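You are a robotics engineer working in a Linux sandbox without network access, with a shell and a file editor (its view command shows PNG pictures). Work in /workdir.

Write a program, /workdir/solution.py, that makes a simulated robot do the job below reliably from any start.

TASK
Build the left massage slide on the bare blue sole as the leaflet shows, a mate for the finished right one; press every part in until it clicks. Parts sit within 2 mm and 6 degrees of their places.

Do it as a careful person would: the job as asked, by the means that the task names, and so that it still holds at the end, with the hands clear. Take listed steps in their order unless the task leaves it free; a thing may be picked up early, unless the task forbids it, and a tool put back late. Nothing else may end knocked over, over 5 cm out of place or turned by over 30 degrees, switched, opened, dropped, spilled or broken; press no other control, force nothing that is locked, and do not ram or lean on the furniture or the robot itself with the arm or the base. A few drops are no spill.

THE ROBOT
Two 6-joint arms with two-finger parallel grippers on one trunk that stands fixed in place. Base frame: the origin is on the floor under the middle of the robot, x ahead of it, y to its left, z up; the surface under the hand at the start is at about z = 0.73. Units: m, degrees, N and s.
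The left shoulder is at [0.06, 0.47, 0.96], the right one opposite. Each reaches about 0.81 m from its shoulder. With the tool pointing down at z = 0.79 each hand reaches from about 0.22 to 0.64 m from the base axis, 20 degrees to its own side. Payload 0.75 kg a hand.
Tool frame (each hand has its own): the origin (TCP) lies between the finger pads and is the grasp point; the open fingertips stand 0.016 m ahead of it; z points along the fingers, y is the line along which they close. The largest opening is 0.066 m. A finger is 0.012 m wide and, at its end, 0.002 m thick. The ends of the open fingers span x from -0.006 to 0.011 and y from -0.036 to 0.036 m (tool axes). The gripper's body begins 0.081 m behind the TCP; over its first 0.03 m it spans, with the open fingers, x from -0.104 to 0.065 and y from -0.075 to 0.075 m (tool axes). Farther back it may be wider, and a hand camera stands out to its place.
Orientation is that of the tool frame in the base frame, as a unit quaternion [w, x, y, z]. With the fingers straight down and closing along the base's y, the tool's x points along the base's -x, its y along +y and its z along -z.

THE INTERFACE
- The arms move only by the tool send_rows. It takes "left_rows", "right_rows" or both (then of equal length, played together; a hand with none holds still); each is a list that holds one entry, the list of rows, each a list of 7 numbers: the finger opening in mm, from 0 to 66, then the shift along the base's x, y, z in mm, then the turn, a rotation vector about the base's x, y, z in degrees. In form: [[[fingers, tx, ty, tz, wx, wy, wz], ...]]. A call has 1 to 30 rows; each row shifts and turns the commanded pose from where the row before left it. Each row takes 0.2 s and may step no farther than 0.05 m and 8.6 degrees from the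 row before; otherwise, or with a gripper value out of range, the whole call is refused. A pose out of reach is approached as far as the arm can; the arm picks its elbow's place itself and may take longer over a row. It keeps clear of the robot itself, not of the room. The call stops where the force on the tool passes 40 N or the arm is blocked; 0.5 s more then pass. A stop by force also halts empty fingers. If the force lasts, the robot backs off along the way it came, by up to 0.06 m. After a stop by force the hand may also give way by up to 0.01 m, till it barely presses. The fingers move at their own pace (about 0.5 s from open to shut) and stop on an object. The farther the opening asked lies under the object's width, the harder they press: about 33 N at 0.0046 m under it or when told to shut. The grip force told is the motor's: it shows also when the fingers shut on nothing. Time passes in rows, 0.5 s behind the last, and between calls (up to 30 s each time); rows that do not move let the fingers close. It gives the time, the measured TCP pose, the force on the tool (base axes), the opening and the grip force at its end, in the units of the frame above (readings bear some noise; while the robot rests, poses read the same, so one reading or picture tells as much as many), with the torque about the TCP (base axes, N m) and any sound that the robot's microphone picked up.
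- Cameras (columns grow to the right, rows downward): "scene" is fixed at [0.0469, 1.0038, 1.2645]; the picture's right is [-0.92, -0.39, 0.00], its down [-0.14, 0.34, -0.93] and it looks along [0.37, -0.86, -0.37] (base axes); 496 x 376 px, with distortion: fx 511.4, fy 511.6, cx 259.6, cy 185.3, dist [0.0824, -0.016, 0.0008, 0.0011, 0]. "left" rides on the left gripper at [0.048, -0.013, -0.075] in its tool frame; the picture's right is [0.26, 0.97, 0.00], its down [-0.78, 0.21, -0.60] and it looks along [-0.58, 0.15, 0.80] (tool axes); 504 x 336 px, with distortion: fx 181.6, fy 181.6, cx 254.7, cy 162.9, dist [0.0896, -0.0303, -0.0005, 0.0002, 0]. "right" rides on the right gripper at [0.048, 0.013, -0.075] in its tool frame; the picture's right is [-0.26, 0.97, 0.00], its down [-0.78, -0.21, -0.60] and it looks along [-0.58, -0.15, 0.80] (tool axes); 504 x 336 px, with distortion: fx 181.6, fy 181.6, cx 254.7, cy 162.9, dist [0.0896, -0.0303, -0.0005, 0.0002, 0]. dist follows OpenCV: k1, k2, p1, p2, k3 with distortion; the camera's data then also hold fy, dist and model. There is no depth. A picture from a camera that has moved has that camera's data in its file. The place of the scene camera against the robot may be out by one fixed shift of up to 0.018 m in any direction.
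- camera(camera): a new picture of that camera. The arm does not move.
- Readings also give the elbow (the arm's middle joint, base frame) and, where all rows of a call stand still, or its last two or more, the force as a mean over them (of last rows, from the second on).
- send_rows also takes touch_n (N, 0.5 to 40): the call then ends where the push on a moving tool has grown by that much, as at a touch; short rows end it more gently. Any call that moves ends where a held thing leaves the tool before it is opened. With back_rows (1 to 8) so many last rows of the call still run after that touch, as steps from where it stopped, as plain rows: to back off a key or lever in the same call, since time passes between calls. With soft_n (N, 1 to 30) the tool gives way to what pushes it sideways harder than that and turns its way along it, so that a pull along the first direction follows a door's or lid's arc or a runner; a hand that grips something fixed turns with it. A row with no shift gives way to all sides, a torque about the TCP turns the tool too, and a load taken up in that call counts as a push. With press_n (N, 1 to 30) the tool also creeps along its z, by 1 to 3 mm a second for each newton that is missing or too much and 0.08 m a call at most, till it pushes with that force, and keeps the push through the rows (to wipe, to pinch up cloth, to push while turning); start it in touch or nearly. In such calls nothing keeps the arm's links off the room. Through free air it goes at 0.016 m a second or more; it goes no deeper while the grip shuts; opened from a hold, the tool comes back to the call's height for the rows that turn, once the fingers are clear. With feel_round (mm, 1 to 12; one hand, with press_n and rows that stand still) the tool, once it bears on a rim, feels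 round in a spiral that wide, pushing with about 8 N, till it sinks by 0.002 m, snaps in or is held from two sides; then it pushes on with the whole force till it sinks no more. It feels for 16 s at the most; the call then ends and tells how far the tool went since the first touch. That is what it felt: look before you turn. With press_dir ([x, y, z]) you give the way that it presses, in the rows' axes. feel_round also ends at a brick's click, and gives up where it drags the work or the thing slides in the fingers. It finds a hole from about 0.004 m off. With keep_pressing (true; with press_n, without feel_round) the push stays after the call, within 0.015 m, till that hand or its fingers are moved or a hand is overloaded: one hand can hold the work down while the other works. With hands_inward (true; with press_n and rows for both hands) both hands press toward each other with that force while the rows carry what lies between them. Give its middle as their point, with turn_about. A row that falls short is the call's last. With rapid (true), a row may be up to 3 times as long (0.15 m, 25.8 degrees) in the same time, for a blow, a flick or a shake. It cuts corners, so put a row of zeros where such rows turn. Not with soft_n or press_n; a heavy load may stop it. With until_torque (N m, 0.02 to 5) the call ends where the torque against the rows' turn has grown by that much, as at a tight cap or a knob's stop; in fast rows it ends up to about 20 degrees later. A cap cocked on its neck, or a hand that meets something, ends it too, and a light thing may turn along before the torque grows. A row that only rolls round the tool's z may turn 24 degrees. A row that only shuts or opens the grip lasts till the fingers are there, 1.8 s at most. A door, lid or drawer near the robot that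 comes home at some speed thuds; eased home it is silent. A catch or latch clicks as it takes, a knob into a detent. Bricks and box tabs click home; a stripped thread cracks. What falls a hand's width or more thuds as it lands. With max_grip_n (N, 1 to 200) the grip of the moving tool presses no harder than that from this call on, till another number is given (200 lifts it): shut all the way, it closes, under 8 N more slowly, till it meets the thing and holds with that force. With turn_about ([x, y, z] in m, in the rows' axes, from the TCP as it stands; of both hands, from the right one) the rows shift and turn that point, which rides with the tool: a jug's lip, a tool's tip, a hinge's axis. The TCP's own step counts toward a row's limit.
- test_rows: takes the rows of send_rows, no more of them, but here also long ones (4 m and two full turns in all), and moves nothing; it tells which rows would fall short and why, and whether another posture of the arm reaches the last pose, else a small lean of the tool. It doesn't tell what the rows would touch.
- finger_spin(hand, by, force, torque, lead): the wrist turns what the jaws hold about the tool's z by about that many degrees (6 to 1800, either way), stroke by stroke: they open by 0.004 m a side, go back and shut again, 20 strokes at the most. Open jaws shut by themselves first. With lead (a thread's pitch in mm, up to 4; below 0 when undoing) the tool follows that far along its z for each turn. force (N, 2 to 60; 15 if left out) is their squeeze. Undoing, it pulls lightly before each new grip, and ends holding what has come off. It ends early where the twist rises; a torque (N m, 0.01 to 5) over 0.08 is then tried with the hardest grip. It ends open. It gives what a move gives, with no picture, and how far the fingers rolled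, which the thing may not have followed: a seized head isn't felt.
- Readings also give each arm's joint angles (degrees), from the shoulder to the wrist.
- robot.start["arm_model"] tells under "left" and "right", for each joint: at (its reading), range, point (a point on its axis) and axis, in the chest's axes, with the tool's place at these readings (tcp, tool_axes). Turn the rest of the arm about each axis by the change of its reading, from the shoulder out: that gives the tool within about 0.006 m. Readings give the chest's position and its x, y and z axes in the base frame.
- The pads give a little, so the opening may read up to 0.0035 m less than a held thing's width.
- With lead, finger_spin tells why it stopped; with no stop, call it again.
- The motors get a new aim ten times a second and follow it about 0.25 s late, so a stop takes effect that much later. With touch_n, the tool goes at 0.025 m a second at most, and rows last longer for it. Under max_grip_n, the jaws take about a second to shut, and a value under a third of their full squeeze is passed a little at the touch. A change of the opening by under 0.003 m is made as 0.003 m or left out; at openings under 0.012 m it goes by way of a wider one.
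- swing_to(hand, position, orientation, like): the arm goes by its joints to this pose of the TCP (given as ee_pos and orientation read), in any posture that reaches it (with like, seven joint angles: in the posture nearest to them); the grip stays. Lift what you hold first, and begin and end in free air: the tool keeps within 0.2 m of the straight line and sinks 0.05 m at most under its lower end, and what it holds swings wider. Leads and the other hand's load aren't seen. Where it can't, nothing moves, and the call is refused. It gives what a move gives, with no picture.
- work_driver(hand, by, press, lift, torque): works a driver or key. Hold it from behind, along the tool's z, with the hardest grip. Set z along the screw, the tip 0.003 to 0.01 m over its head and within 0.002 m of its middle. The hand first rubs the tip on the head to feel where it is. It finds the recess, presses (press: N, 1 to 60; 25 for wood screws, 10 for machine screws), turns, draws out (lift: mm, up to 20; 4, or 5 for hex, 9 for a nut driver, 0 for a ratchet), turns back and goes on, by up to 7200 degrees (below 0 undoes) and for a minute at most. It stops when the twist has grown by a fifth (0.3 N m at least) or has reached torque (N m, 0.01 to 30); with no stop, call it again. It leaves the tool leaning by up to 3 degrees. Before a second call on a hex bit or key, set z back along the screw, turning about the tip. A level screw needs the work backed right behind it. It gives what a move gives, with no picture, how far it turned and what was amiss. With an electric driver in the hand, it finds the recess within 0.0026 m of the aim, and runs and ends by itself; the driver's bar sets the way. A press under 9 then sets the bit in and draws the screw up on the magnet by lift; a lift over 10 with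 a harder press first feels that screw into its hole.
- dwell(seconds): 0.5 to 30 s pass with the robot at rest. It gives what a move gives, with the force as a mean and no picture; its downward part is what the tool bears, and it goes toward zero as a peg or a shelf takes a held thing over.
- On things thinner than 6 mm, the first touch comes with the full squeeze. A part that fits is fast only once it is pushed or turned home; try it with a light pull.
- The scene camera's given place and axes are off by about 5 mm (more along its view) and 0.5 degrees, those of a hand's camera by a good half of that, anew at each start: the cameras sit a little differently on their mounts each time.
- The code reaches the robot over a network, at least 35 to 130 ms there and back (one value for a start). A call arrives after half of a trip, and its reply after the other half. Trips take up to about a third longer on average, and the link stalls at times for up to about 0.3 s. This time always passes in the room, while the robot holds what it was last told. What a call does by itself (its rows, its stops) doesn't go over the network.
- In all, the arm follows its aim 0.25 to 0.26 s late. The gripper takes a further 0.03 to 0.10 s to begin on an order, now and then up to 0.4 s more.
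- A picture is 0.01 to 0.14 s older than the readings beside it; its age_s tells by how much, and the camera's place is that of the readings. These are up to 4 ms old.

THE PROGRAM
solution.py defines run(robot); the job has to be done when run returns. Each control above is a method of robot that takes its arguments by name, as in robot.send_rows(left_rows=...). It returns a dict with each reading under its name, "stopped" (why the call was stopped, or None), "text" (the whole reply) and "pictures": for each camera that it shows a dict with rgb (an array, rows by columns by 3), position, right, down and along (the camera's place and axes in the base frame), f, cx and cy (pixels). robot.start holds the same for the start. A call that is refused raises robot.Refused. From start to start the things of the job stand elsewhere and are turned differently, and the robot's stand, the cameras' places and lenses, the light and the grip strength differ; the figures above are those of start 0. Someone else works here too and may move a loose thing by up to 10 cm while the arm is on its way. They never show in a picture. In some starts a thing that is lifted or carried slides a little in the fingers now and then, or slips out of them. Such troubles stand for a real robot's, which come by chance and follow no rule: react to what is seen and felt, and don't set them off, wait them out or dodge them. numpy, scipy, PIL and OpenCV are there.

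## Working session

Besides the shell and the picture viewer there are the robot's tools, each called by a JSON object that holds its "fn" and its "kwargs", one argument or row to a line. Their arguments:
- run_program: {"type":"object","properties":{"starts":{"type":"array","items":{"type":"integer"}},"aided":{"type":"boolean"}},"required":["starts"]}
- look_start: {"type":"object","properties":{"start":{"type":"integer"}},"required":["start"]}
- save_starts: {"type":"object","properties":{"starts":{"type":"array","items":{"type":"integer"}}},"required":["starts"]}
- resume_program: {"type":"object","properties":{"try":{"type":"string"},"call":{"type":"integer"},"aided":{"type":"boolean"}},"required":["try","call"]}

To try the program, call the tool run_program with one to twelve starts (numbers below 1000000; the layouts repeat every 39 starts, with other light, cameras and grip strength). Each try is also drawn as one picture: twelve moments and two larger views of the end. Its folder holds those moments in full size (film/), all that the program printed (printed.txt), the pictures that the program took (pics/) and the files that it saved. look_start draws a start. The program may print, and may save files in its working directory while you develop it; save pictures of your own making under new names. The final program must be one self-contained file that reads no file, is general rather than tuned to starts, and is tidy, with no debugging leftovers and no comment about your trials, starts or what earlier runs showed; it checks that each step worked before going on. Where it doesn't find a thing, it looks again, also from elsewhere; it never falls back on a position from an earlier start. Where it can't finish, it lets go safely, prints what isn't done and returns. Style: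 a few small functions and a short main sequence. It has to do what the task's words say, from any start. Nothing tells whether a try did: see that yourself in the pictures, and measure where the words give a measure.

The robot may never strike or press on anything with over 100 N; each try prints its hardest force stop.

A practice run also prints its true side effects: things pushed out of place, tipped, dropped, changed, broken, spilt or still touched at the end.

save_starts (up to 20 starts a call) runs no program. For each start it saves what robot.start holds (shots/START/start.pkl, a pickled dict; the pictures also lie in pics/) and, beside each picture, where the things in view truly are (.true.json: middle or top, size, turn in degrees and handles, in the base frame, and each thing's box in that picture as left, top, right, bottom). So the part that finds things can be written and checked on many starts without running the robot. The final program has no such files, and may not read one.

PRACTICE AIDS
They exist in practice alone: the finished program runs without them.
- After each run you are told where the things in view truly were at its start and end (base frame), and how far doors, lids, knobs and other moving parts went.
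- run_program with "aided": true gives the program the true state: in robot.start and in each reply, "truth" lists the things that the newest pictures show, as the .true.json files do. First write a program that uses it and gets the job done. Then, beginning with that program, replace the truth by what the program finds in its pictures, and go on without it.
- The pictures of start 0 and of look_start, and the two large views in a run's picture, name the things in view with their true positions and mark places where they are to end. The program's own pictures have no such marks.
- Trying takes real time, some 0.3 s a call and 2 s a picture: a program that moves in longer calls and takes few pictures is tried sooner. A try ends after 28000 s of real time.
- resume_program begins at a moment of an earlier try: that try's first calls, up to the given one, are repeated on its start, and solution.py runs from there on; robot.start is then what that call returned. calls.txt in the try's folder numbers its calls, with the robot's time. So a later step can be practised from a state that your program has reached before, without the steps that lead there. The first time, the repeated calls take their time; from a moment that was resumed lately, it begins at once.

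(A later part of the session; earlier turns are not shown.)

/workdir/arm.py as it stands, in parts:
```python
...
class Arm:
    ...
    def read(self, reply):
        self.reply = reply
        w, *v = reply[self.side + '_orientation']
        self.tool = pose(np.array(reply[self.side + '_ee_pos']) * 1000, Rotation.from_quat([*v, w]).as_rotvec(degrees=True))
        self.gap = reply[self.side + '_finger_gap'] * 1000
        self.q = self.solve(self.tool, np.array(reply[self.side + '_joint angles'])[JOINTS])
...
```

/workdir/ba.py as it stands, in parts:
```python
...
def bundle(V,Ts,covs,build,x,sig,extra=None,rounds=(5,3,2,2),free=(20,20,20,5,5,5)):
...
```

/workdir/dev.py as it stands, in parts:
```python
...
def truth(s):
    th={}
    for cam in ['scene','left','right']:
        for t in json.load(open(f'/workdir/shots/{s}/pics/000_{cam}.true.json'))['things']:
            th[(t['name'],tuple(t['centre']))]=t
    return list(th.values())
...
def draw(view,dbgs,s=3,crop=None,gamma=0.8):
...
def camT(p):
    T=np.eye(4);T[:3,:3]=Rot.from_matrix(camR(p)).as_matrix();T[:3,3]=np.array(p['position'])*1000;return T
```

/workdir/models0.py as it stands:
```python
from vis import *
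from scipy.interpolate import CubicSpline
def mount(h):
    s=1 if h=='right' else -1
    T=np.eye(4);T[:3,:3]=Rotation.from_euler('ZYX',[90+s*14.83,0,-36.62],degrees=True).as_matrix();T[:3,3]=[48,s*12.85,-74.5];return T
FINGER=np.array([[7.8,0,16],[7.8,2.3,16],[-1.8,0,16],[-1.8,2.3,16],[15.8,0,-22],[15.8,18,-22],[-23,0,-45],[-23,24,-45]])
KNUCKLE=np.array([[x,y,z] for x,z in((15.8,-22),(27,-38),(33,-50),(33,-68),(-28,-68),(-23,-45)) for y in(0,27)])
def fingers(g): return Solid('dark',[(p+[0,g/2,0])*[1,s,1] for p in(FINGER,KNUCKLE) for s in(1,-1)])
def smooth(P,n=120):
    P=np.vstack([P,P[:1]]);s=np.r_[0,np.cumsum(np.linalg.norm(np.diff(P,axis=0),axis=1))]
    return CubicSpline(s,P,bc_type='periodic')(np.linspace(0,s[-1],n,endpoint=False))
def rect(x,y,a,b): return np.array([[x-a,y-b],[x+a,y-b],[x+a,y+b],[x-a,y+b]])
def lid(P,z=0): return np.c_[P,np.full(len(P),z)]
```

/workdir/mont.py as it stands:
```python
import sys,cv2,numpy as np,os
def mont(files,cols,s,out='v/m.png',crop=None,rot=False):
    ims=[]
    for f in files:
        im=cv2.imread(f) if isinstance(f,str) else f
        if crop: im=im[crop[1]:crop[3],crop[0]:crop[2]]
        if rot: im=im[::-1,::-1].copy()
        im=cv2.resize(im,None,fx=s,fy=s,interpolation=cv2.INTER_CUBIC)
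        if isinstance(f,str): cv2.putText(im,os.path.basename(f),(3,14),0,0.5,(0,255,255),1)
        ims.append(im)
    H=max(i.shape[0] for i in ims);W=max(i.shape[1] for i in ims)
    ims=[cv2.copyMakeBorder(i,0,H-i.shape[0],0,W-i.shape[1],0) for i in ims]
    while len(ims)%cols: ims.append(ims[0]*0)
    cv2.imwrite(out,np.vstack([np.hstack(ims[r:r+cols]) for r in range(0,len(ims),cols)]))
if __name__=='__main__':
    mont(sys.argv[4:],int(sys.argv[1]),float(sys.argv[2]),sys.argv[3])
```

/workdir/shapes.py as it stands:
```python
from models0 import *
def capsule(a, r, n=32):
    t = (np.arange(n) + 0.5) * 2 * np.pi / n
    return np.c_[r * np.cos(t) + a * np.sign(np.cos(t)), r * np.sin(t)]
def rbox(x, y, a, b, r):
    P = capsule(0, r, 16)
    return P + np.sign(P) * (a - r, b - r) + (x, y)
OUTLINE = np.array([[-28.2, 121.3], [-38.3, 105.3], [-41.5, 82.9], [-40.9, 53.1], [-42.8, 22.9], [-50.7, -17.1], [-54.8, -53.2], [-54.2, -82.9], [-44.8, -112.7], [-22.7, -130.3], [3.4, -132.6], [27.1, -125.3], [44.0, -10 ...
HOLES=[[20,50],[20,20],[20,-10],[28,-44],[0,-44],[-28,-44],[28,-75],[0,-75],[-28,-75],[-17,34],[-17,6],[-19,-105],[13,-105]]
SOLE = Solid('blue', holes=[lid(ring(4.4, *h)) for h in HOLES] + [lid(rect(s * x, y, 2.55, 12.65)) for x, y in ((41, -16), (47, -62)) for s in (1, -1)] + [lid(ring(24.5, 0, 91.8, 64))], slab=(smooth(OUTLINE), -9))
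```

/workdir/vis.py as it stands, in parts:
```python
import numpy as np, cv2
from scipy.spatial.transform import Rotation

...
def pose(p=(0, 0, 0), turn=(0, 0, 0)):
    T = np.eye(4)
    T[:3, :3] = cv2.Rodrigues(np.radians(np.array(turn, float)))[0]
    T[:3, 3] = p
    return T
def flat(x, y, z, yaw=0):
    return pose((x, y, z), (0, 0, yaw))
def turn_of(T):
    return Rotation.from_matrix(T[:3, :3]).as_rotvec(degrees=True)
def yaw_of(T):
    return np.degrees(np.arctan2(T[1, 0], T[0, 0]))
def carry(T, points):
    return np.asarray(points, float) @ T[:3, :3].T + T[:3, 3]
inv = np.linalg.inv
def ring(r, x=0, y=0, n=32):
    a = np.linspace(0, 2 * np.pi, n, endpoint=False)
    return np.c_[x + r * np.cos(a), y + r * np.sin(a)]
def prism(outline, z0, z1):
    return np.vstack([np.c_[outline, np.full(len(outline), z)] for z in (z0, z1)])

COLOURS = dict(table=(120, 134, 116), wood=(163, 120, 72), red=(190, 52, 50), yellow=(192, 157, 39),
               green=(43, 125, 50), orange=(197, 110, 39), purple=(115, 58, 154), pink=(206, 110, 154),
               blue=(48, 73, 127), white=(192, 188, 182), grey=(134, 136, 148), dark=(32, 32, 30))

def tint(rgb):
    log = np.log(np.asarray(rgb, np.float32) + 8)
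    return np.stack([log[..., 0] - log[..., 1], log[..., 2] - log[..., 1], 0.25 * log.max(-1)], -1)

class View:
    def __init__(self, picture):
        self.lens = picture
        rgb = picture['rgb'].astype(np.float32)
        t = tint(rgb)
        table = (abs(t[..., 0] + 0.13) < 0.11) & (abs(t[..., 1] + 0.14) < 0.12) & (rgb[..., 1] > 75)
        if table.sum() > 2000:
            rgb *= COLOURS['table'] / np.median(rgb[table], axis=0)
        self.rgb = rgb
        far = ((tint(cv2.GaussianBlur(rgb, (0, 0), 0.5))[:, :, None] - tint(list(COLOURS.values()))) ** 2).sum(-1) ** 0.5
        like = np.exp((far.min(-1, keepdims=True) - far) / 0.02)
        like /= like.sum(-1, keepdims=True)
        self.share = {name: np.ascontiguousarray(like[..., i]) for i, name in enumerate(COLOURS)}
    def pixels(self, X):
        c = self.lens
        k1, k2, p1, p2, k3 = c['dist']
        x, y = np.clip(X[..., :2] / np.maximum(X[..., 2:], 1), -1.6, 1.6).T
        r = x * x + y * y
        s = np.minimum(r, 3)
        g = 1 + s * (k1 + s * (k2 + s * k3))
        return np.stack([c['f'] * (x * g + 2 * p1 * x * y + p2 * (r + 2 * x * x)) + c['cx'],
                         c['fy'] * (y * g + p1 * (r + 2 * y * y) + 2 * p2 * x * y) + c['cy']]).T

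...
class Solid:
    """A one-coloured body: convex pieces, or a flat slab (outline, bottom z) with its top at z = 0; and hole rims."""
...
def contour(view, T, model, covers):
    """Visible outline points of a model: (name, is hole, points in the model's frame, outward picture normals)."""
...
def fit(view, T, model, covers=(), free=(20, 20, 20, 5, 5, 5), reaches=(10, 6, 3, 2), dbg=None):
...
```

View /workdir/v/a.png

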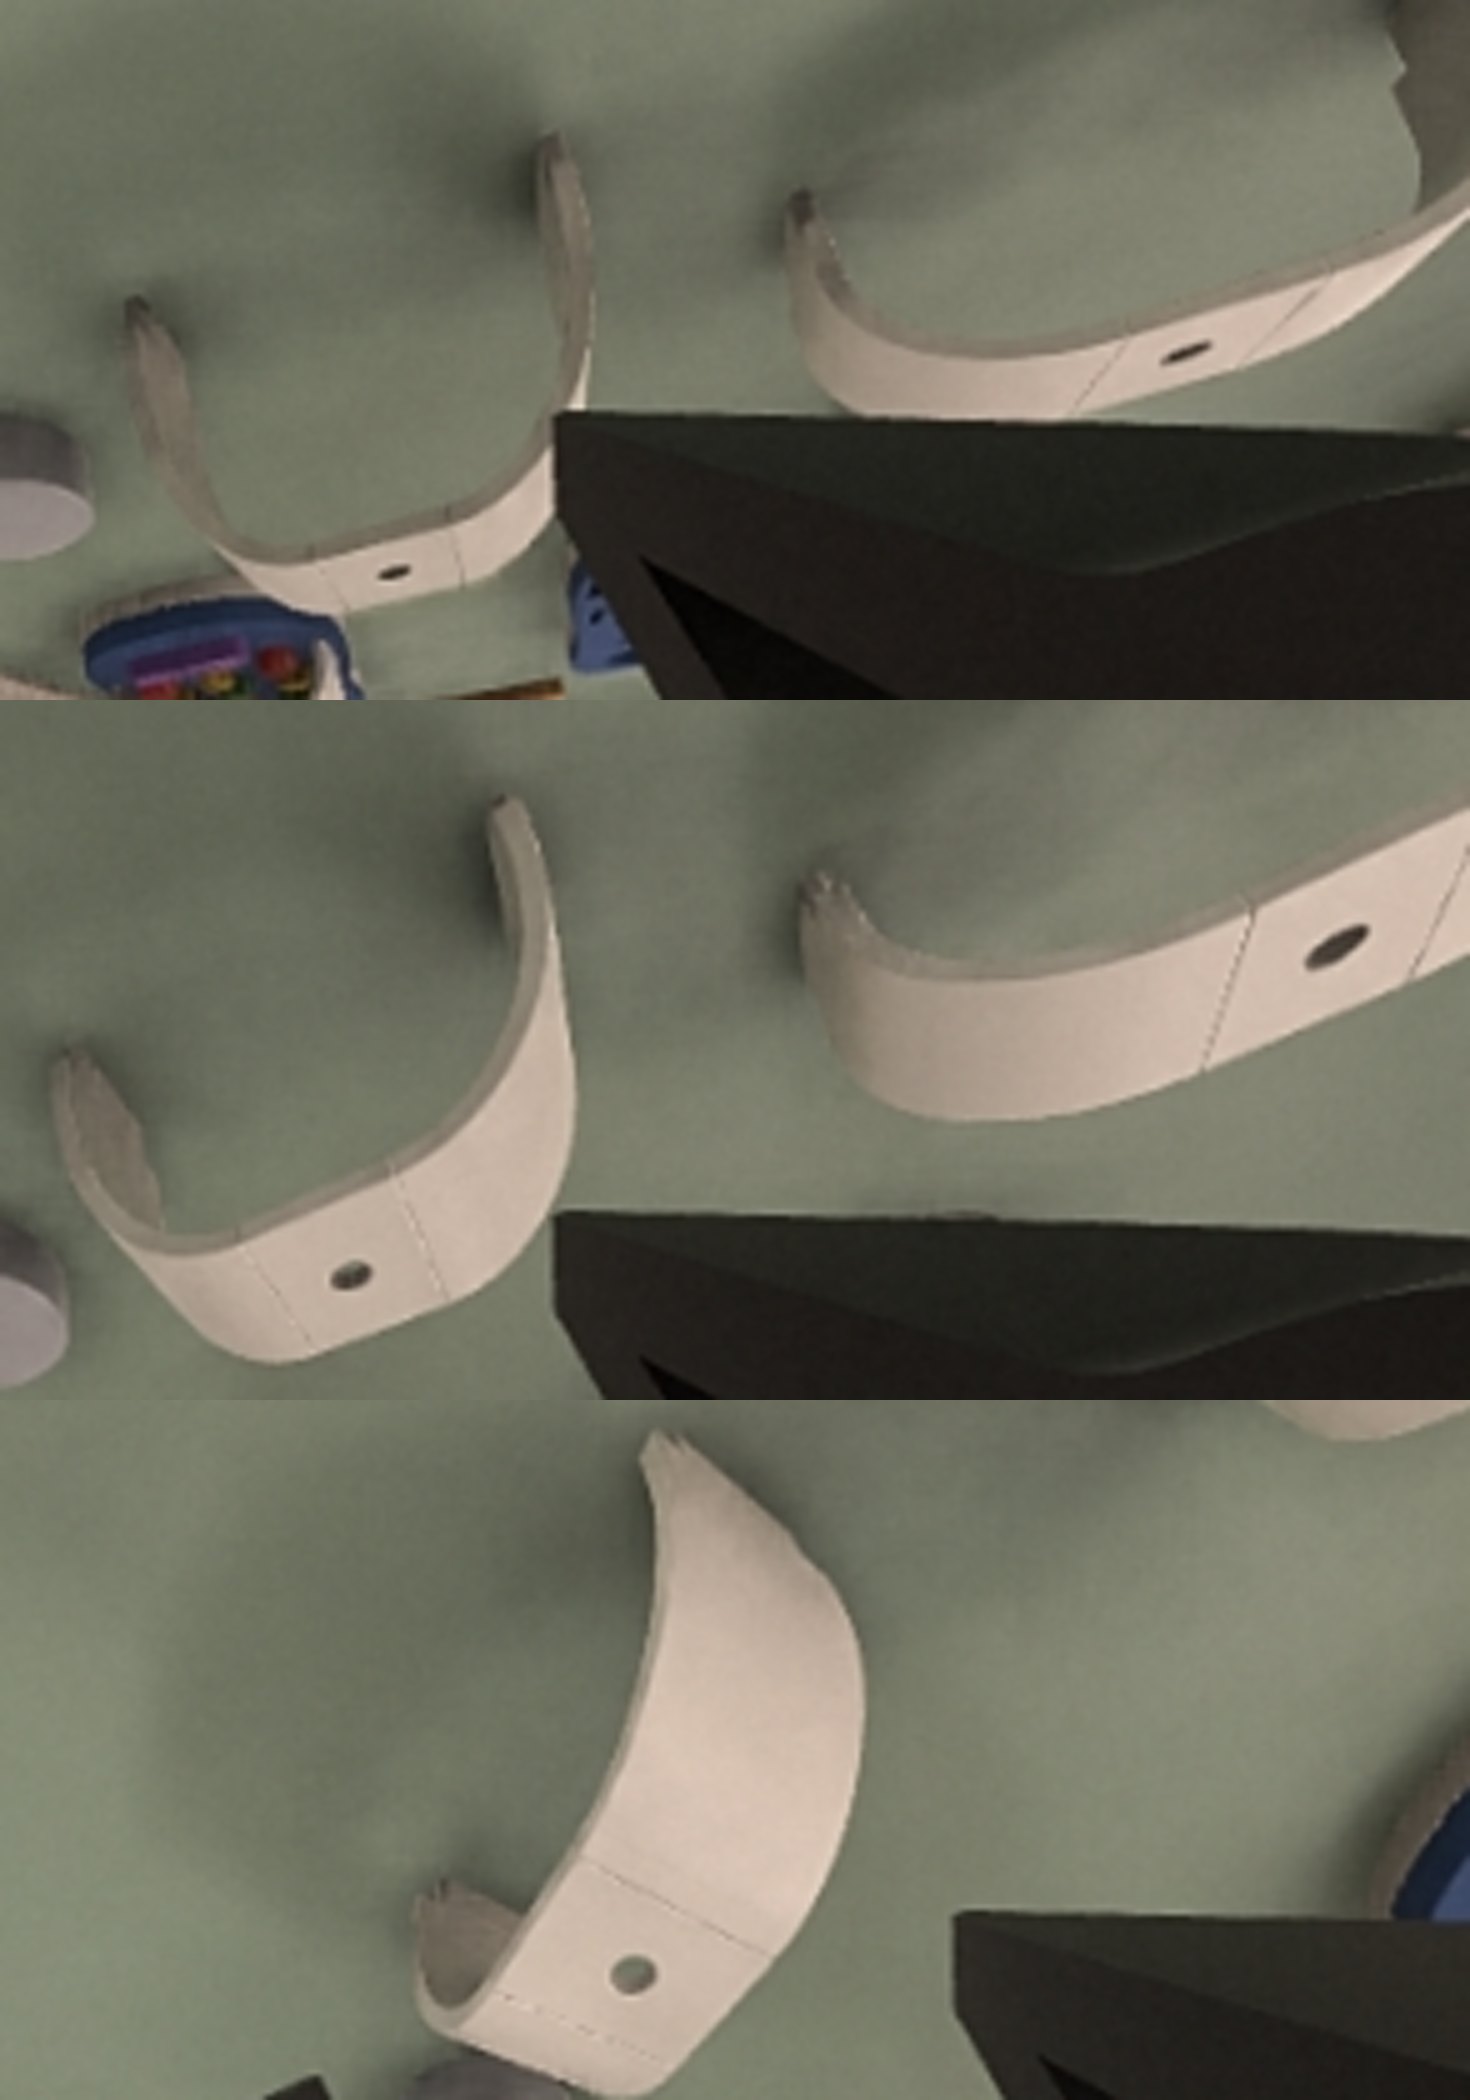

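```bash
cd /workdir && python - <<'EOF'
s=open('vis.py').read()
a=s.index("COLOURS = dict");b=s.index("def tint")
s=s[:a]+'''COLOURS = dict(table=[(120, 134, 116), (70, 80, 66)], wood=[(163, 120, 72)], red=[(190, 52, 50)], yellow=[(192, 157, 39)],
               green=[(43, 125, 50)], orange=[(197, 110, 39)], purple=[(112, 58, 132)], pink=[(205, 100, 138)],
               blue=[(48, 73, 127)], white=[(200, 190, 184), (125, 122, 112)], grey=[(138, 136, 146), (90, 91, 93)], dark=[(32, 32, 30)])

'''+s[b:]
s=s.replace("rgb *= COLOURS['table'] / np","rgb *= COLOURS['table'][0] / np")
a=s.index("        far = ((tint");b=s.index("    def pixels")
s=s[:a]+'''        t = tint(cv2.GaussianBlur(rgb, (0, 0), 0.5)).reshape(-1, 3)
        far = np.array([cdist(tint(shades), t).min(0) for shades in COLOURS.values()], np.float32)
        like = np.exp((far.min(0) - far) / 0.02)
        self.share = dict(zip(COLOURS, (like / like.sum(0)).reshape(-1, *rgb.shape[:2])))
'''+s[b:]
s=s.replace("from scipy.spatial.transform","from scipy.spatial.distance import cdist\nfrom scipy.spatial.transform")
open('vis.py','w').write(s)
EOF
sed -i '/^vis.COLOURS/d' board1.py
cat > strap1.py <<'EOF'
from ba import *
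from shapes import *
from mont import mont
P=pickle.load(open('views8.pkl','rb'))
M=mount('right')@pose([-1.07,1.28,4.11],[-.18,-.11,-.1]);cov=[(inv(M),fingers(66))]
def arch(W,H,f,H0,t,w,tw,tl,e,r):
    a=np.linspace(0,np.pi/2,9)
    def side(d): return np.r_[[[W+d,0]],np.c_[f+(W+d-f)*abs(np.cos(a))**e,H0+(H+d-H0)*np.sin(a)**e]]
    o,i=side(t),side(-t);o=np.r_[o,o[::-1]*(-1,1)];i=np.r_[i,i[::-1]*(-1,1)]
    pieces=[np.array([[x,y,z] for x,z in(o[k],o[k+1],i[k],i[k+1]) for y in(-w,w)]) for k in range(len(o)-1)]
    pieces+=[prism(rect(s*W,0,t,tw),-tl,0) for s in(1,-1)]
    return Solid('white',pieces)
def cushion(r,h,r2,h2): return Solid('grey',[np.vstack([prism(ring(r,n=48),-9,h),lid(ring(r2,n=48),h2)])])
S={'low':(lambda x:{'s':(arch(*x),np.eye(4))},[47,42,14,10,2,17,12,9,1,3.4],flat(420,-356,739,11),[0,1,2,3,4,5,8,9,10]),
   'tall':(lambda x:{'s':(arch(*x),np.eye(4))},[41,57,14,25,2,17,12,9,1,3.4],flat(558,-387,739,2),[1,2,3,4,5,6,7,9]),
   'cushion':(lambda x:{'s':(cushion(*x),np.eye(4))},[24,9,22,11],flat(657,-356,739),range(6))}
if __name__=='__main__':
  out={}
  for k,(build,x,W,use) in S.items():
    pics=[P[k][i] for i in use]+([P['tall'][i] for i in(5,6)] if k=='low' else [])
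    V=[View(p) for p in pics];Ts=[];ims=[]
    for v,p in zip(V,pics):
        best=None
        for dx in(-8,0,8):
            for dy in(-8,0,8):
                d={};T1,s=fit(v,inv(camT(p))@W@flat(dx,dy,0),build(x),cov,free=(10,10,5,1.5,1.5,2),reaches=(14,8,4,3),dbg=d)
                sc=s['s'][0]/s['s'][1] if s else 0
                if best is None or sc>best[0]: best=(sc,T1,d,s)
        print(k,round(best[0],2),(camT(p)@best[1])[:3,3],turn_of(camT(p)@best[1]))
        Ts.append(best[1]);ims.append(draw(v,[best[2]],2,crop=(150,0,504 if k=='low' else 380,190)))
    mont(ims,4 if k!='low' else 3,1,f'v/{k}.png');out[k]=(pics,Ts)
  pickle.dump(out,open('strap1.pkl','wb'))
EOF
time python strap1.py
```

```text
low 0.95 [ 419.64 -357.73  740.32] [-1.76 -1.45 11.31]
low 0.99 [ 419.08 -355.81  740.  ] [-1.9  -1.54 11.57]
low 0.96 [ 417.51 -348.91  739.82] [-0.89 -0.51 12.23]
low 0.92 [ 414.55 -341.05  739.28] [ 0.19  0.97 13.85]
low 0.82 [ 412.88 -336.14  738.34] [ 0.93  0.94 14.04]
low 0.98 [ 413.21 -344.71  737.68] [-0.61  0.89 12.58]
low 0.97 [ 414.28 -348.45  737.13] [-0.7   0.76 12.55]
low 0.92 [ 415.85 -362.31  738.67] [-2.67 -0.43 11.21]
low 0.99 [ 415.68 -357.63  738.86] [-2.99  0.39 11.27]
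low 0.95 [ 406.55 -359.11  730.81] [-2.59  1.49 10.42]
low 0.68 [ 404.07 -359.22  732.12] [-0.87  1.57 12.14]
tall 0.94 [ 553.99 -389.84  735.64] [-2.81 -2.37  2.1 ]
tall 0.9 [ 553.83 -388.32  735.16] [-2.98 -1.65  1.82]
tall 0.95 [ 553.45 -384.67  734.74] [-2.32 -0.55  2.41]
tall 0.7 [ 550.16 -388.75  731.82] [-2.62  0.    3.13]
tall 0.67 [ 547.83 -388.37  725.71] [-3.82 -0.04  0.42]
tall 0.55 [ 542.72 -384.74  725.36] [-2.13  1.09  1.23]
tall 0.73 [ 552.3  -394.82  732.97] [-4.71  0.42  2.07]
tall 0.91 [ 551.08 -388.03  736.07] [-1.74 -1.14  1.91]
cushion 0.71 [ 652.37 -354.18  735.2 ] [-0.92  0.    0.05]
cushion 0.7 [ 652.06 -352.32  735.9 ] [-1.23  0.19  0.27]
cushion 0.48 [ 652.   -349.95  736.96] [-1.29  0.05  0.1 ]
cushion 0.53 [ 651.61 -349.64  736.73] [-1.56  0.43  0.4 ]
cushion 0.45 [ 649.11 -351.27  734.5 ] [-1.52 -0.43  0.25]
cushion 0.5 [ 644.91 -349.66  730.15] [-1.67 -0.72 -0.03]
real	0m16.366s
user	0m16.063s
sys	0m0.376s
```

View /workdir/v/tall.png

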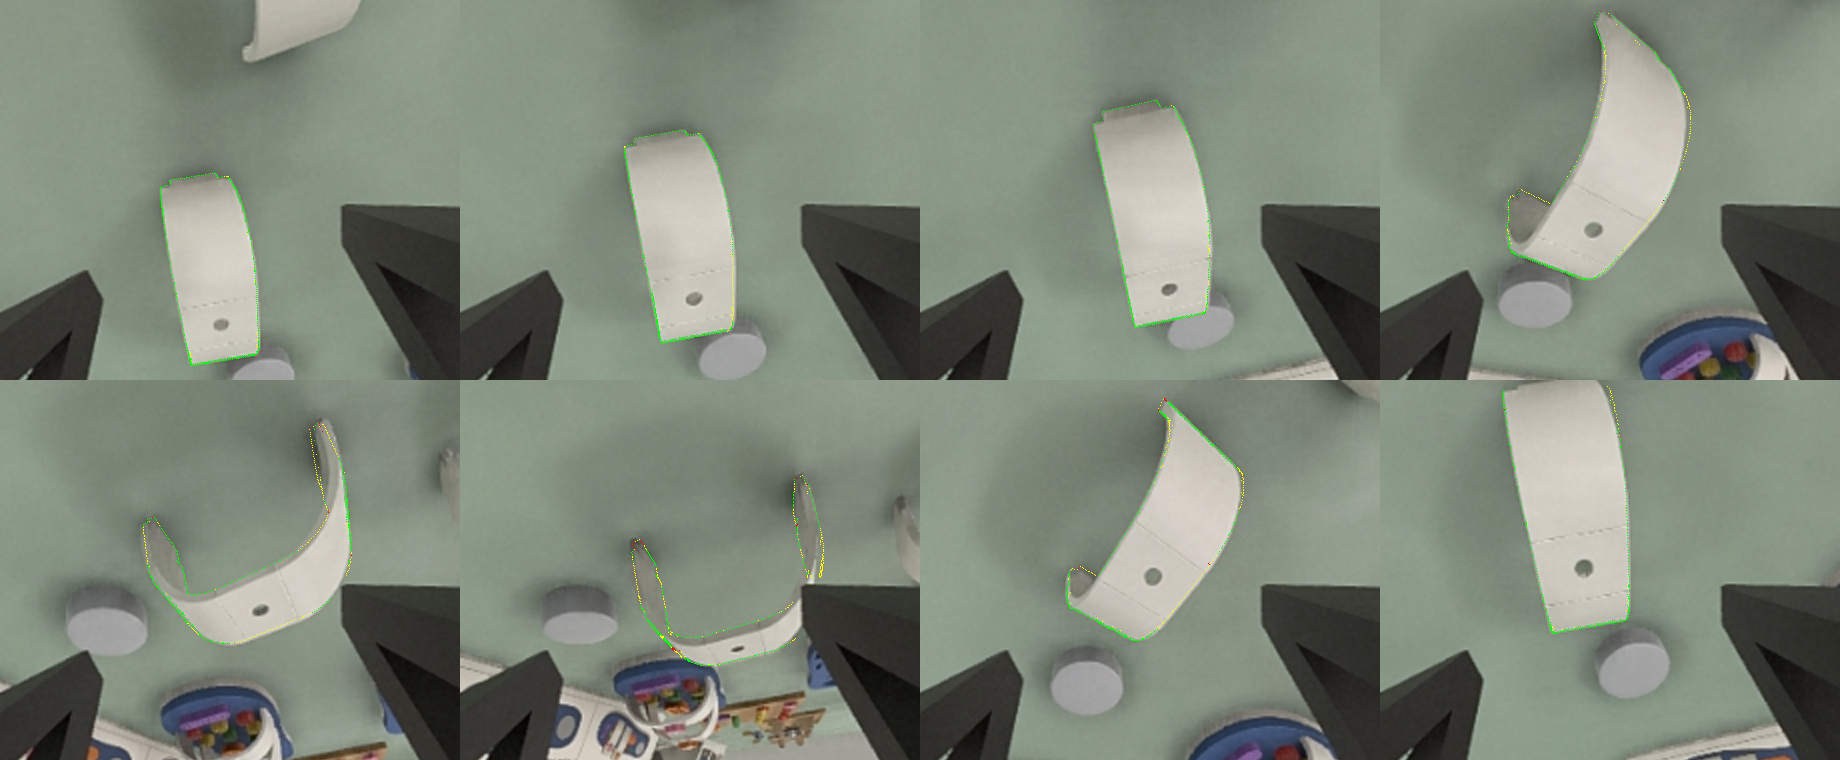

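```bash
cd /workdir && cat > strap2.py <<'EOF'
from strap1 import *
import ba
def dense(v,T,model,names):
    out={}
    for name,hole,p,n in contour(v,T,model,[]):
        out.setdefault(name,[]).append((v.pixels(carry(T,p)),n))
    return {k:[np.vstack(c) for c in zip(*a)] for k,a in out.items()}
ba.dense=dense
D=pickle.load(open('strap1.pkl','rb'))
for k,(build,x,W,use) in S.items():
    pics,Ts=D[k];V=[View(p) for p in pics]
    sig=[.1,1,2,6,.3,.1,.5,.5,.3,0] if k!='cushion' else [.1,2,2,.5]
    x,Ts=bundle(V,Ts,[cov]*len(V),build,x,sig,rounds=(4,3,2,2),free=(5,5,5,2,2,2))
    print(k,x);ims=[]
    for v,T,p in zip(V,Ts,pics):
        d={};T1,s=fit(v,T,build(x),cov,free=(10,10,10,3,3,3),reaches=(3,2),dbg=d);print((camT(p)@T1)[:3,3],turn_of(camT(p)@T1),np.sqrt(np.diag(d['cov'])),s)
        ims.append(draw(v,[d],2,crop=(150,0,504 if k=='low' else 380,190)))
    mont(ims,4 if k=='tall' else 3,1,f'v/{k}.png')
EOF
time python strap2.py
```

```text
4 median 0.16998775139180056 inl 0.9496803464631883
3 median 0.16035001631495974 inl 0.954058508446642
2 median 0.15148833518483218 inl 0.9556923076923077
2 median 0.14499991678249877 inl 0.9502852485737572
low [47.1  42.02 14.13 10.28  2.19 17.04 11.86  8.8   1.05  3.4 ]
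[ 420.07 -358.11  739.98] [-2.36 -2.02 11.27] [0.07 0.26 0.2  0.4  0.33 0.1 ] {np.str_('s'): (np.int64(524), np.int64(533))}
[ 419.48 -356.1   739.79] [-2.45 -1.55 11.53] [0.07 0.21 0.16 0.32 0.35 0.11] {np.str_('s'): (np.int64(539), np.int64(565))}
[ 417.88 -348.93  739.87] [-1.1  -0.04 12.22] [0.17 0.2  0.19 0.27 0.31 0.13] {np.str_('s'): (np.int64(421), np.int64(448))}
[ 414.69 -340.9   739.33] [ 0.33  0.99 13.92] [0.31 0.13 0.2  0.21 0.36 0.11] {np.str_('s'): (np.int64(489), np.int64(527))}
[ 412.83 -336.04  738.31] [ 1.12  1.34 14.07] [0.49 0.13 0.17 0.22 0.33 0.12] {np.str_('s'): (np.int64(439), np.int64(525))}
[ 413.35 -344.64  737.59] [-0.61  1.03 12.63] [0.29 0.22 0.15 0.27 0.31 0.21] {np.str_('s'): (np.int64(420), np.int64(445))}
[ 414.39 -348.37  737.1 ] [-0.72  1.1  12.6 ] [0.26 0.21 0.15 0.25 0.27 0.2 ] {np.str_('s'): (np.int64(456), np.int64(471))}
[ 416.2  -362.26  738.31] [-2.99 -1.2  10.95] [0.07 0.2  0.2  0.32 0.35 0.15] {np.str_('s'): (np.int64(535), np.int64(577))}
[ 415.9  -357.82  738.8 ] [-3.31  0.01 11.2 ] [0.23 0.17 0.31 0.27 0.4  0.09] {np.str_('s'): (np.int64(454), np.int64(468))}
[ 405.96 -358.5   730.04] [-3.38  2.08 10.95] [0.32 1.53 0.88 0.41 0.39 0.37] {np.str_('s'): (np.int64(234), np.int64(250))}
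[ 403.57 -359.19  731.61] [-2.81  4.52 13.07] [0.19 0.71 0.23 0.43 0.43 0.24] {np.str_('s'): (np.int64(226), np.int64(317))}
4 median 0.2702764137508054 inl 0.7474226804123711
3 median 0.2424848990912316 inl 0.7795346735938559
2 median 0.21592130055919725 inl 0.8160971223021583
2 median 0.20194280924842528 inl 0.8309264607864919
tall [41.15 57.46 13.95 24.62  2.14 17.22 12.15  8.59  1.12  3.4 ]
[ 554.62 -390.    736.27] [-3.12 -3.1   1.92] [0.22 0.22 0.28 0.23 0.43 0.18] {np.str_('s'): (np.int64(522), np.int64(541))}
[ 554.07 -388.4   736.16] [-3.31 -2.42  1.81] [0.19 0.16 0.25 0.19 0.49 0.11] {np.str_('s'): (np.int64(529), np.int64(553))}
[ 553.85 -384.54  735.21] [-2.35 -1.13  2.44] [0.2  0.12 0.2  0.16 0.43 0.1 ] {np.str_('s'): (np.int64(561), np.int64(569))}
[ 550.43 -388.62  731.95] [-2.9   1.61  3.01] [0.11 0.22 0.2  0.25 0.28 0.16] {np.str_('s'): (np.int64(420), np.int64(513))}
[ 547.77 -389.46  726.52] [-4.18  0.45  1.05] [0.11 0.31 0.17 0.27 0.28 0.24] {np.str_('s'): (np.int64(564), np.int64(679))}
[ 542.96 -384.87  724.79] [-3.13  2.75  1.92] [0.11 0.53 0.17 0.35 0.32 0.33] {np.str_('s'): (np.int64(420), np.int64(701))}
[ 552.38 -395.35  733.79] [-5.46  1.18  2.09] [0.1  0.26 0.21 0.3  0.25 0.16] {np.str_('s'): (np.int64(513), np.int64(613))}
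[ 553.52 -389.11  735.39] [-2.95 -3.31  1.62] [0.31 0.34 0.37 0.36 0.46 0.14] {np.str_('s'): (np.int64(416), np.int64(452))}
4 median 0.2255400277127581 inl 0.8613445378151261
3 median 0.1528181558667488 inl 0.889367816091954
2 median 0.1295817696006494 inl 0.9243323442136498
2 median 0.12191664829942461 inl 0.925
cushion [24.01  6.82 19.54 10.82]
[ 651.51 -354.4   738.61] [-3.03  0.63  1.73] [0.24 0.14 0.61 1.24 1.84 2.58] {np.str_('s'): (np.int64(133), np.int64(182))}
[ 651.4  -352.37  738.72] [-3.04  0.05  0.82] [0.15 0.1  0.43 0.94 1.59 2.43] {np.str_('s'): (np.int64(123), np.int64(182))}
[ 651.21 -349.9   739.1 ] [-2.21 -0.09  1.2 ] [0.16 0.1  0.37 0.94 1.81 2.42] {np.str_('s'): (np.int64(93), np.int64(182))}
[ 650.81 -349.64  739.21] [-2.55  0.59  2.34] [0.16 0.09 0.35 0.84 1.34 2.35] {np.str_('s'): (np.int64(104), np.int64(182))}
[ 648.29 -351.86  736.4 ] [-2.32  1.06  0.47] [0.18 0.23 0.37 0.93 1.51 2.54] {np.str_('s'): (np.int64(92), np.int64(186))}
[ 643.82 -350.93  731.99] [-2.12  0.92 -0.83] [0.18 0.29 0.34 0.82 1.24 2.47] {np.str_('s'): (np.int64(93), np.int64(185))}
real	0m27.491s
user	0m29.487s
sys	0m0.288s
```

View /workdir/v/cushion.png

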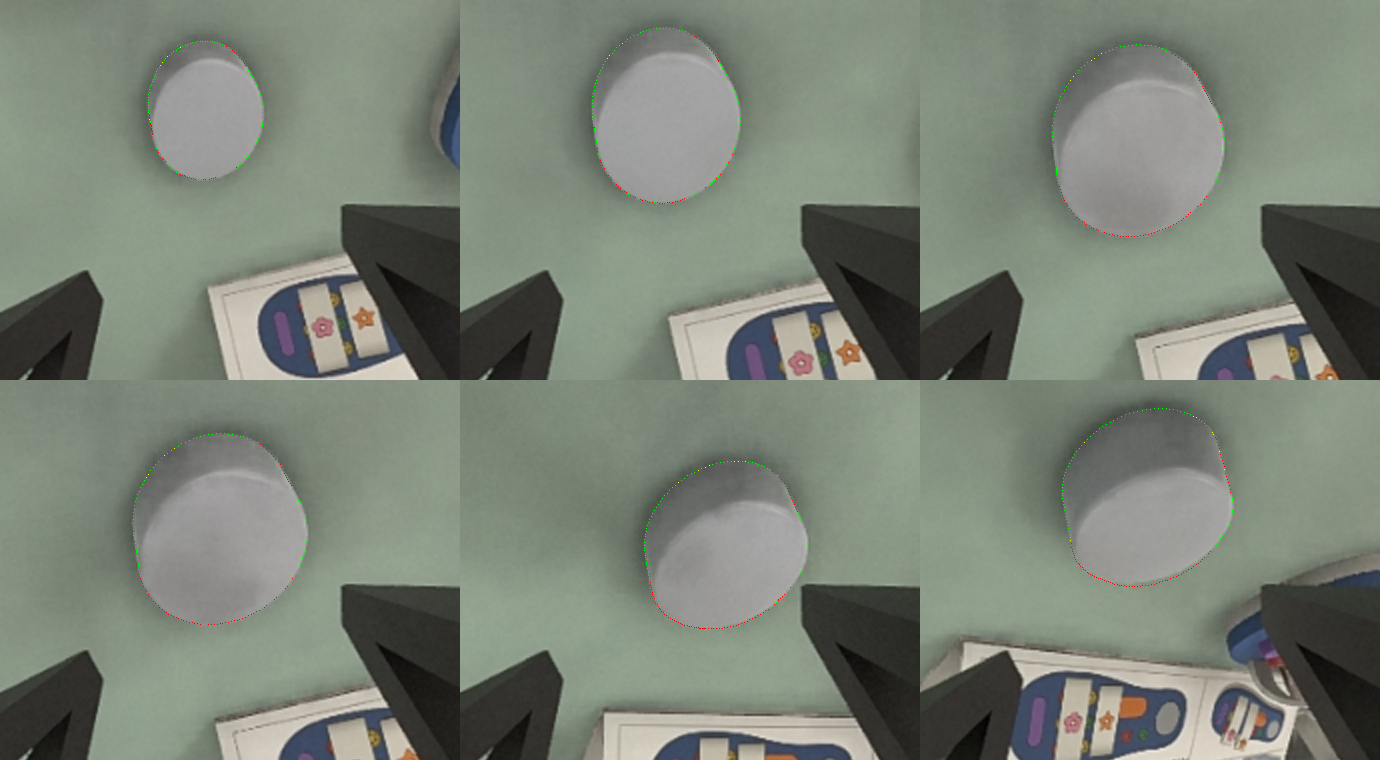

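```bash
cd /workdir && cat > lay.py <<'EOF'
from dev import *
from vis import *
def layout(s):
    th=truth(s);o={}
    for t in th:
        o.setdefault(t['name'],[]).append(t)
    W=lambda n,z,d=(0,0):flat(*np.array(o[n][0]['centre'][:2])*1000,z,o[n][0]['yaw']-180)@flat(*d,0) if n in o else None
    r=dict(sole=W('bare blue sole',750,(0,2.4)),low=W('low slide strap',739),tall=W('tall slide strap',739),cushion=W('heel cushion',739))
    r['board']=next((W(n,742,d) for n,d in(('toe ridge',(-85,90)),('arch pad',(-100,-30)),('flower charm',(50.7,100))) if n in o),None)
    return r
if __name__=='__main__':
  for s in range(39):
    r=layout(s);out=[s]
    f=lambda T,p,sh:None if T is None else int(np.hypot(*(carry(T,p)[:2]-(60,sh))))
    d=lambda A,B:None if A is None or B is None else np.round((inv(A)@B)[:2,3]).astype(int).tolist()
    print(s,'recess',f(r['sole'],(0,92,0),-470),'yaw',int(yaw_of(r['sole'])),'cush',f(r['cushion'],(0,0,0),-470),'low',f(r['low'],(0,0,0),-470),'tall',f(r['tall'],(0,0,0),-470),'ridge',f(r['board'],(85,-90,0),470),'arch',f(r['board'],(100,30,0),470),'red',f(r['board'],(-50,50,0),470),'byaw',int(yaw_of(r['board'])),'cush in tall',d(r['tall'],r['cushion']),'in low',d(r['low'],r['cushion']),'low in tall',d(r['tall'],r['low']),'low in sole',d(r['sole'],r['low']))
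EOF
python lay.py
```

```text
0 recess 606 yaw -3 cush 607 low 377 tall 504 ridge 685 arch 663 red 512 byaw -7 cush in tall [100, 28] in low [233, -45] low in tall [-137, 36] low in sole [-18, -255]
1 recess 586 yaw 14 cush 592 low 461 tall 354 ridge 543 arch 507 red 359 byaw -12 cush in tall [161, 177] in low [128, -70] low in tall [25, 123] low in sole [-8, -226]
2 recess 643 yaw 8 cush 584 low 469 tall 438 ridge 608 arch 596 red 445 byaw -16 cush in tall [144, 28] in low [124, -29] low in tall [21, 62] low in sole [-26, -248]
3 recess 602 yaw -4 cush 523 low 420 tall 454 ridge 635 arch 584 red 444 byaw 5 cush in tall [88, 78] in low [108, 15] low in tall [-11, 124] low in sole [-3, -209]
4 recess 630 yaw -14 cush 541 low 454 tall 432 ridge 658 arch 653 red 502 byaw -21 cush in tall [122, 5] in low [99, -8] low in tall [53, 77] low in sole [47, -196]
5 recess 537 yaw 28 cush 592 low 484 tall 413 ridge 553 arch 508 red 364 byaw -5 cush in tall [180, 101] in low [112, -19] low in tall [69, 124] low in sole [-24, -203]
6 recess 620 yaw -12 cush 567 low 433 tall 410 ridge 658 arch 610 red 468 byaw 3 cush in tall [130, 132] in low [146, 2] low in tall [-16, 137] low in sole [42, -203]
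7 recess 598 yaw 26 cush 591 low 484 tall 472 ridge 590 arch 570 red 419 byaw -12 cush in tall [30, 164] in low [100, -50] low in tall [-72, 117] low in sole [-57, -204]
8 recess 653 yaw -8 cush 527 low 402 tall 395 ridge 623 arch 530 red 438 byaw 33 cush in tall [108, 117] in low [138, 3] low in tall [-30, 124] low in sole [-41, -236]
9 recess 662 yaw 4 cush 611 low 492 tall 514 ridge 621 arch 557 red 427 byaw 14 cush in tall [16, 166] in low [130, -32] low in tall [-114, 135] low in sole [-7, -212]
10 recess 604 yaw 9 cush 548 low 443 tall 626 ridge 585 arch 558 red 408 byaw -11 cush in tall [-68, -62] in low [108, 15] low in tall [-176, -51] low in sole [-51, -204]
11 recess 608 yaw 13 cush 529 low 420 tall 403 ridge 626 arch 568 red 433 byaw 5 cush in tall [136, 90] in low [101, -53] low in tall [25, 116] low in sole [-85, -211]
12 recess 606 yaw 3 cush 626 low 458 tall 486 ridge 675 arch 690 red 544 byaw -29 cush in tall [136, 51] in low [175, -9] low in tall [-38, 72] low in sole [-3, -210]
13 recess 583 yaw 3 cush 658 low 483 tall 529 ridge 612 arch 513 red 435 byaw 36 cush in tall [93, 153] in low [165, 60] low in tall [-65, 76] low in sole [65, -236]
14 recess 611 yaw -3 cush 576 low 417 tall 389 ridge 532 arch 498 red 349 byaw -10 cush in tall [207, 61] in low [172, 11] low in tall [53, 140] low in sole [-24, -190]
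15 recess 585 yaw 15 cush 575 low 391 tall 538 ridge 567 arch 555 red 404 byaw -22 cush in tall [34, 88] in low [190, 11] low in tall [-156, 108] low in sole [-104, -179]
16 recess 613 yaw -2 cush 503 low 369 tall 472 ridge 644 arch 580 red 449 byaw 10 cush in tall [31, 125] in low [103, 92] low in tall [-107, 136] low in sole [-57, -223]
17 recess 633 yaw -26 cush 610 low 362 tall 484 ridge 645 arch 607 red 461 byaw -2 cush in tall [129, -51] in low [233, 123] low in tall [-126, 17] low in sole [31, -235]
18 recess 571 yaw 12 cush 593 low 438 tall 361 ridge 615 arch 560 red 422 byaw 3 cush in tall [136, 192] in low [151, -66] low in tall [-7, 111] low in sole [-21, -196]
19 recess 605 yaw -7 cush 609 low 482 tall 388 ridge 680 arch 608 red 486 byaw 19 cush in tall [217, 41] in low [133, -21] low in tall [83, 55] low in sole [85, -206]
20 recess 631 yaw -18 cush 619 low 371 tall 514 ridge 671 arch 667 red 516 byaw -19 cush in tall [82, 68] in low [246, 104] low in tall [-145, -73] low in sole [-19, -213]
21 recess 611 yaw -10 cush 584 low 394 tall 529 ridge 599 arch 589 red 438 byaw -22 cush in tall [72, 70] in low [184, 61] low in tall [-113, 126] low in sole [-3, -223]
22 recess 578 yaw 28 cush 522 low 364 tall 408 ridge 642 arch 575 red 448 byaw 17 cush in tall [12, 142] in low [162, 23] low in tall [-112, 35] low in sole [-172, -162]
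23 recess 565 yaw 24 cush 603 low 432 tall 384 ridge 614 arch 597 red 446 byaw -18 cush in tall [207, 87] in low [170, -24] low in tall [36, 63] low in sole [-86, -208]
24 recess 571 yaw 5 cush 555 low 399 tall 516 ridge 559 arch 498 red 365 byaw 5 cush in tall [59, 88] in low [144, 62] low in tall [-94, 122] low in sole [-39, -203]
25 recess 599 yaw 13 cush 651 low 458 tall 447 ridge 602 arch 611 red 463 byaw -28 cush in tall [201, 120] in low [188, 42] low in tall [9, 105] low in sole [-37, -231]
26 recess 569 yaw 19 cush 624 low 471 tall 513 ridge 597 arch 575 red 425 byaw -17 cush in tall [133, 44] in low [163, 28] low in tall [-3, 137] low in sole [-21, -192]
27 recess 607 yaw -21 cush 626 low 374 tall 559 ridge 679 arch 644 red 497 byaw -5 cush in tall [-12, 116] in low [243, -64] low in tall [-195, -57] low in sole [17, -215]
28 recess 627 yaw 0 cush 586 low 455 tall 384 ridge 635 arch 547 red 446 byaw 26 cush in tall [217, 22] in low [128, -41] low in tall [93, 75] low in sole [-23, -208]
29 recess 647 yaw 0 cush 557 low 472 tall 384 ridge 615 arch 606 red 455 byaw -19 cush in tall [122, 123] in low [115, 0] low in tall [8, 111] low in sole [6, -215]
30 recess 649 yaw 0 cush 529 low 391 tall 466 ridge 590 arch 598 red 449 byaw -25 cush in tall [51, 173] in low [125, 65] low in tall [-90, 167] low in sole [-80, -214]
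31 recess 600 yaw 1 cush 559 low 395 tall 445 ridge 629 arch 554 red 435 byaw 18 cush in tall [67, 155] in low [165, -16] low in tall [-90, 103] low in sole [-61, -197]
32 recess 631 yaw -1 cush 582 low 382 tall 487 ridge 595 arch 574 red 423 byaw -11 cush in tall [92, 20] in low [190, -98] low in tall [-121, 32] low in sole [-53, -239]
33 recess 617 yaw 10 cush 497 low 353 tall 566 ridge 599 arch 521 red 406 byaw 19 cush in tall [-107, 49] in low [162, 5] low in tall [-264, 13] low in sole [-160, -184]
34 recess 611 yaw -11 cush 637 low 436 tall 359 ridge 535 arch 541 red 393 byaw -32 cush in tall [232, 164] in low [202, -22] low in tall [41, 96] low in sole [19, -191]
35 recess 614 yaw -13 cush 629 low 476 tall 585 ridge 622 arch 611 red 459 byaw -20 cush in tall [10, 116] in low [140, 61] low in tall [-134, 65] low in sole [68, -185]
36 recess 636 yaw -3 cush 650 low 485 tall 523 ridge 558 arch 500 red 365 byaw 5 cush in tall [124, 40] in low [176, 47] low in tall [-52, 87] low in sole [55, -207]
37 recess 614 yaw 5 cush 616 low 375 tall 520 ridge 557 arch 568 red 421 byaw -35 cush in tall [103, -57] in low [229, -124] low in tall [-150, 4] low in sole [-114, -187]
38 recess 591 yaw 23 cush 563 low 459 tall 429 ridge 573 arch 490 red 382 byaw 23 cush in tall [113, 122] in low [104, -41] low in tall [1, 127] low in sole [-67, -230]
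```

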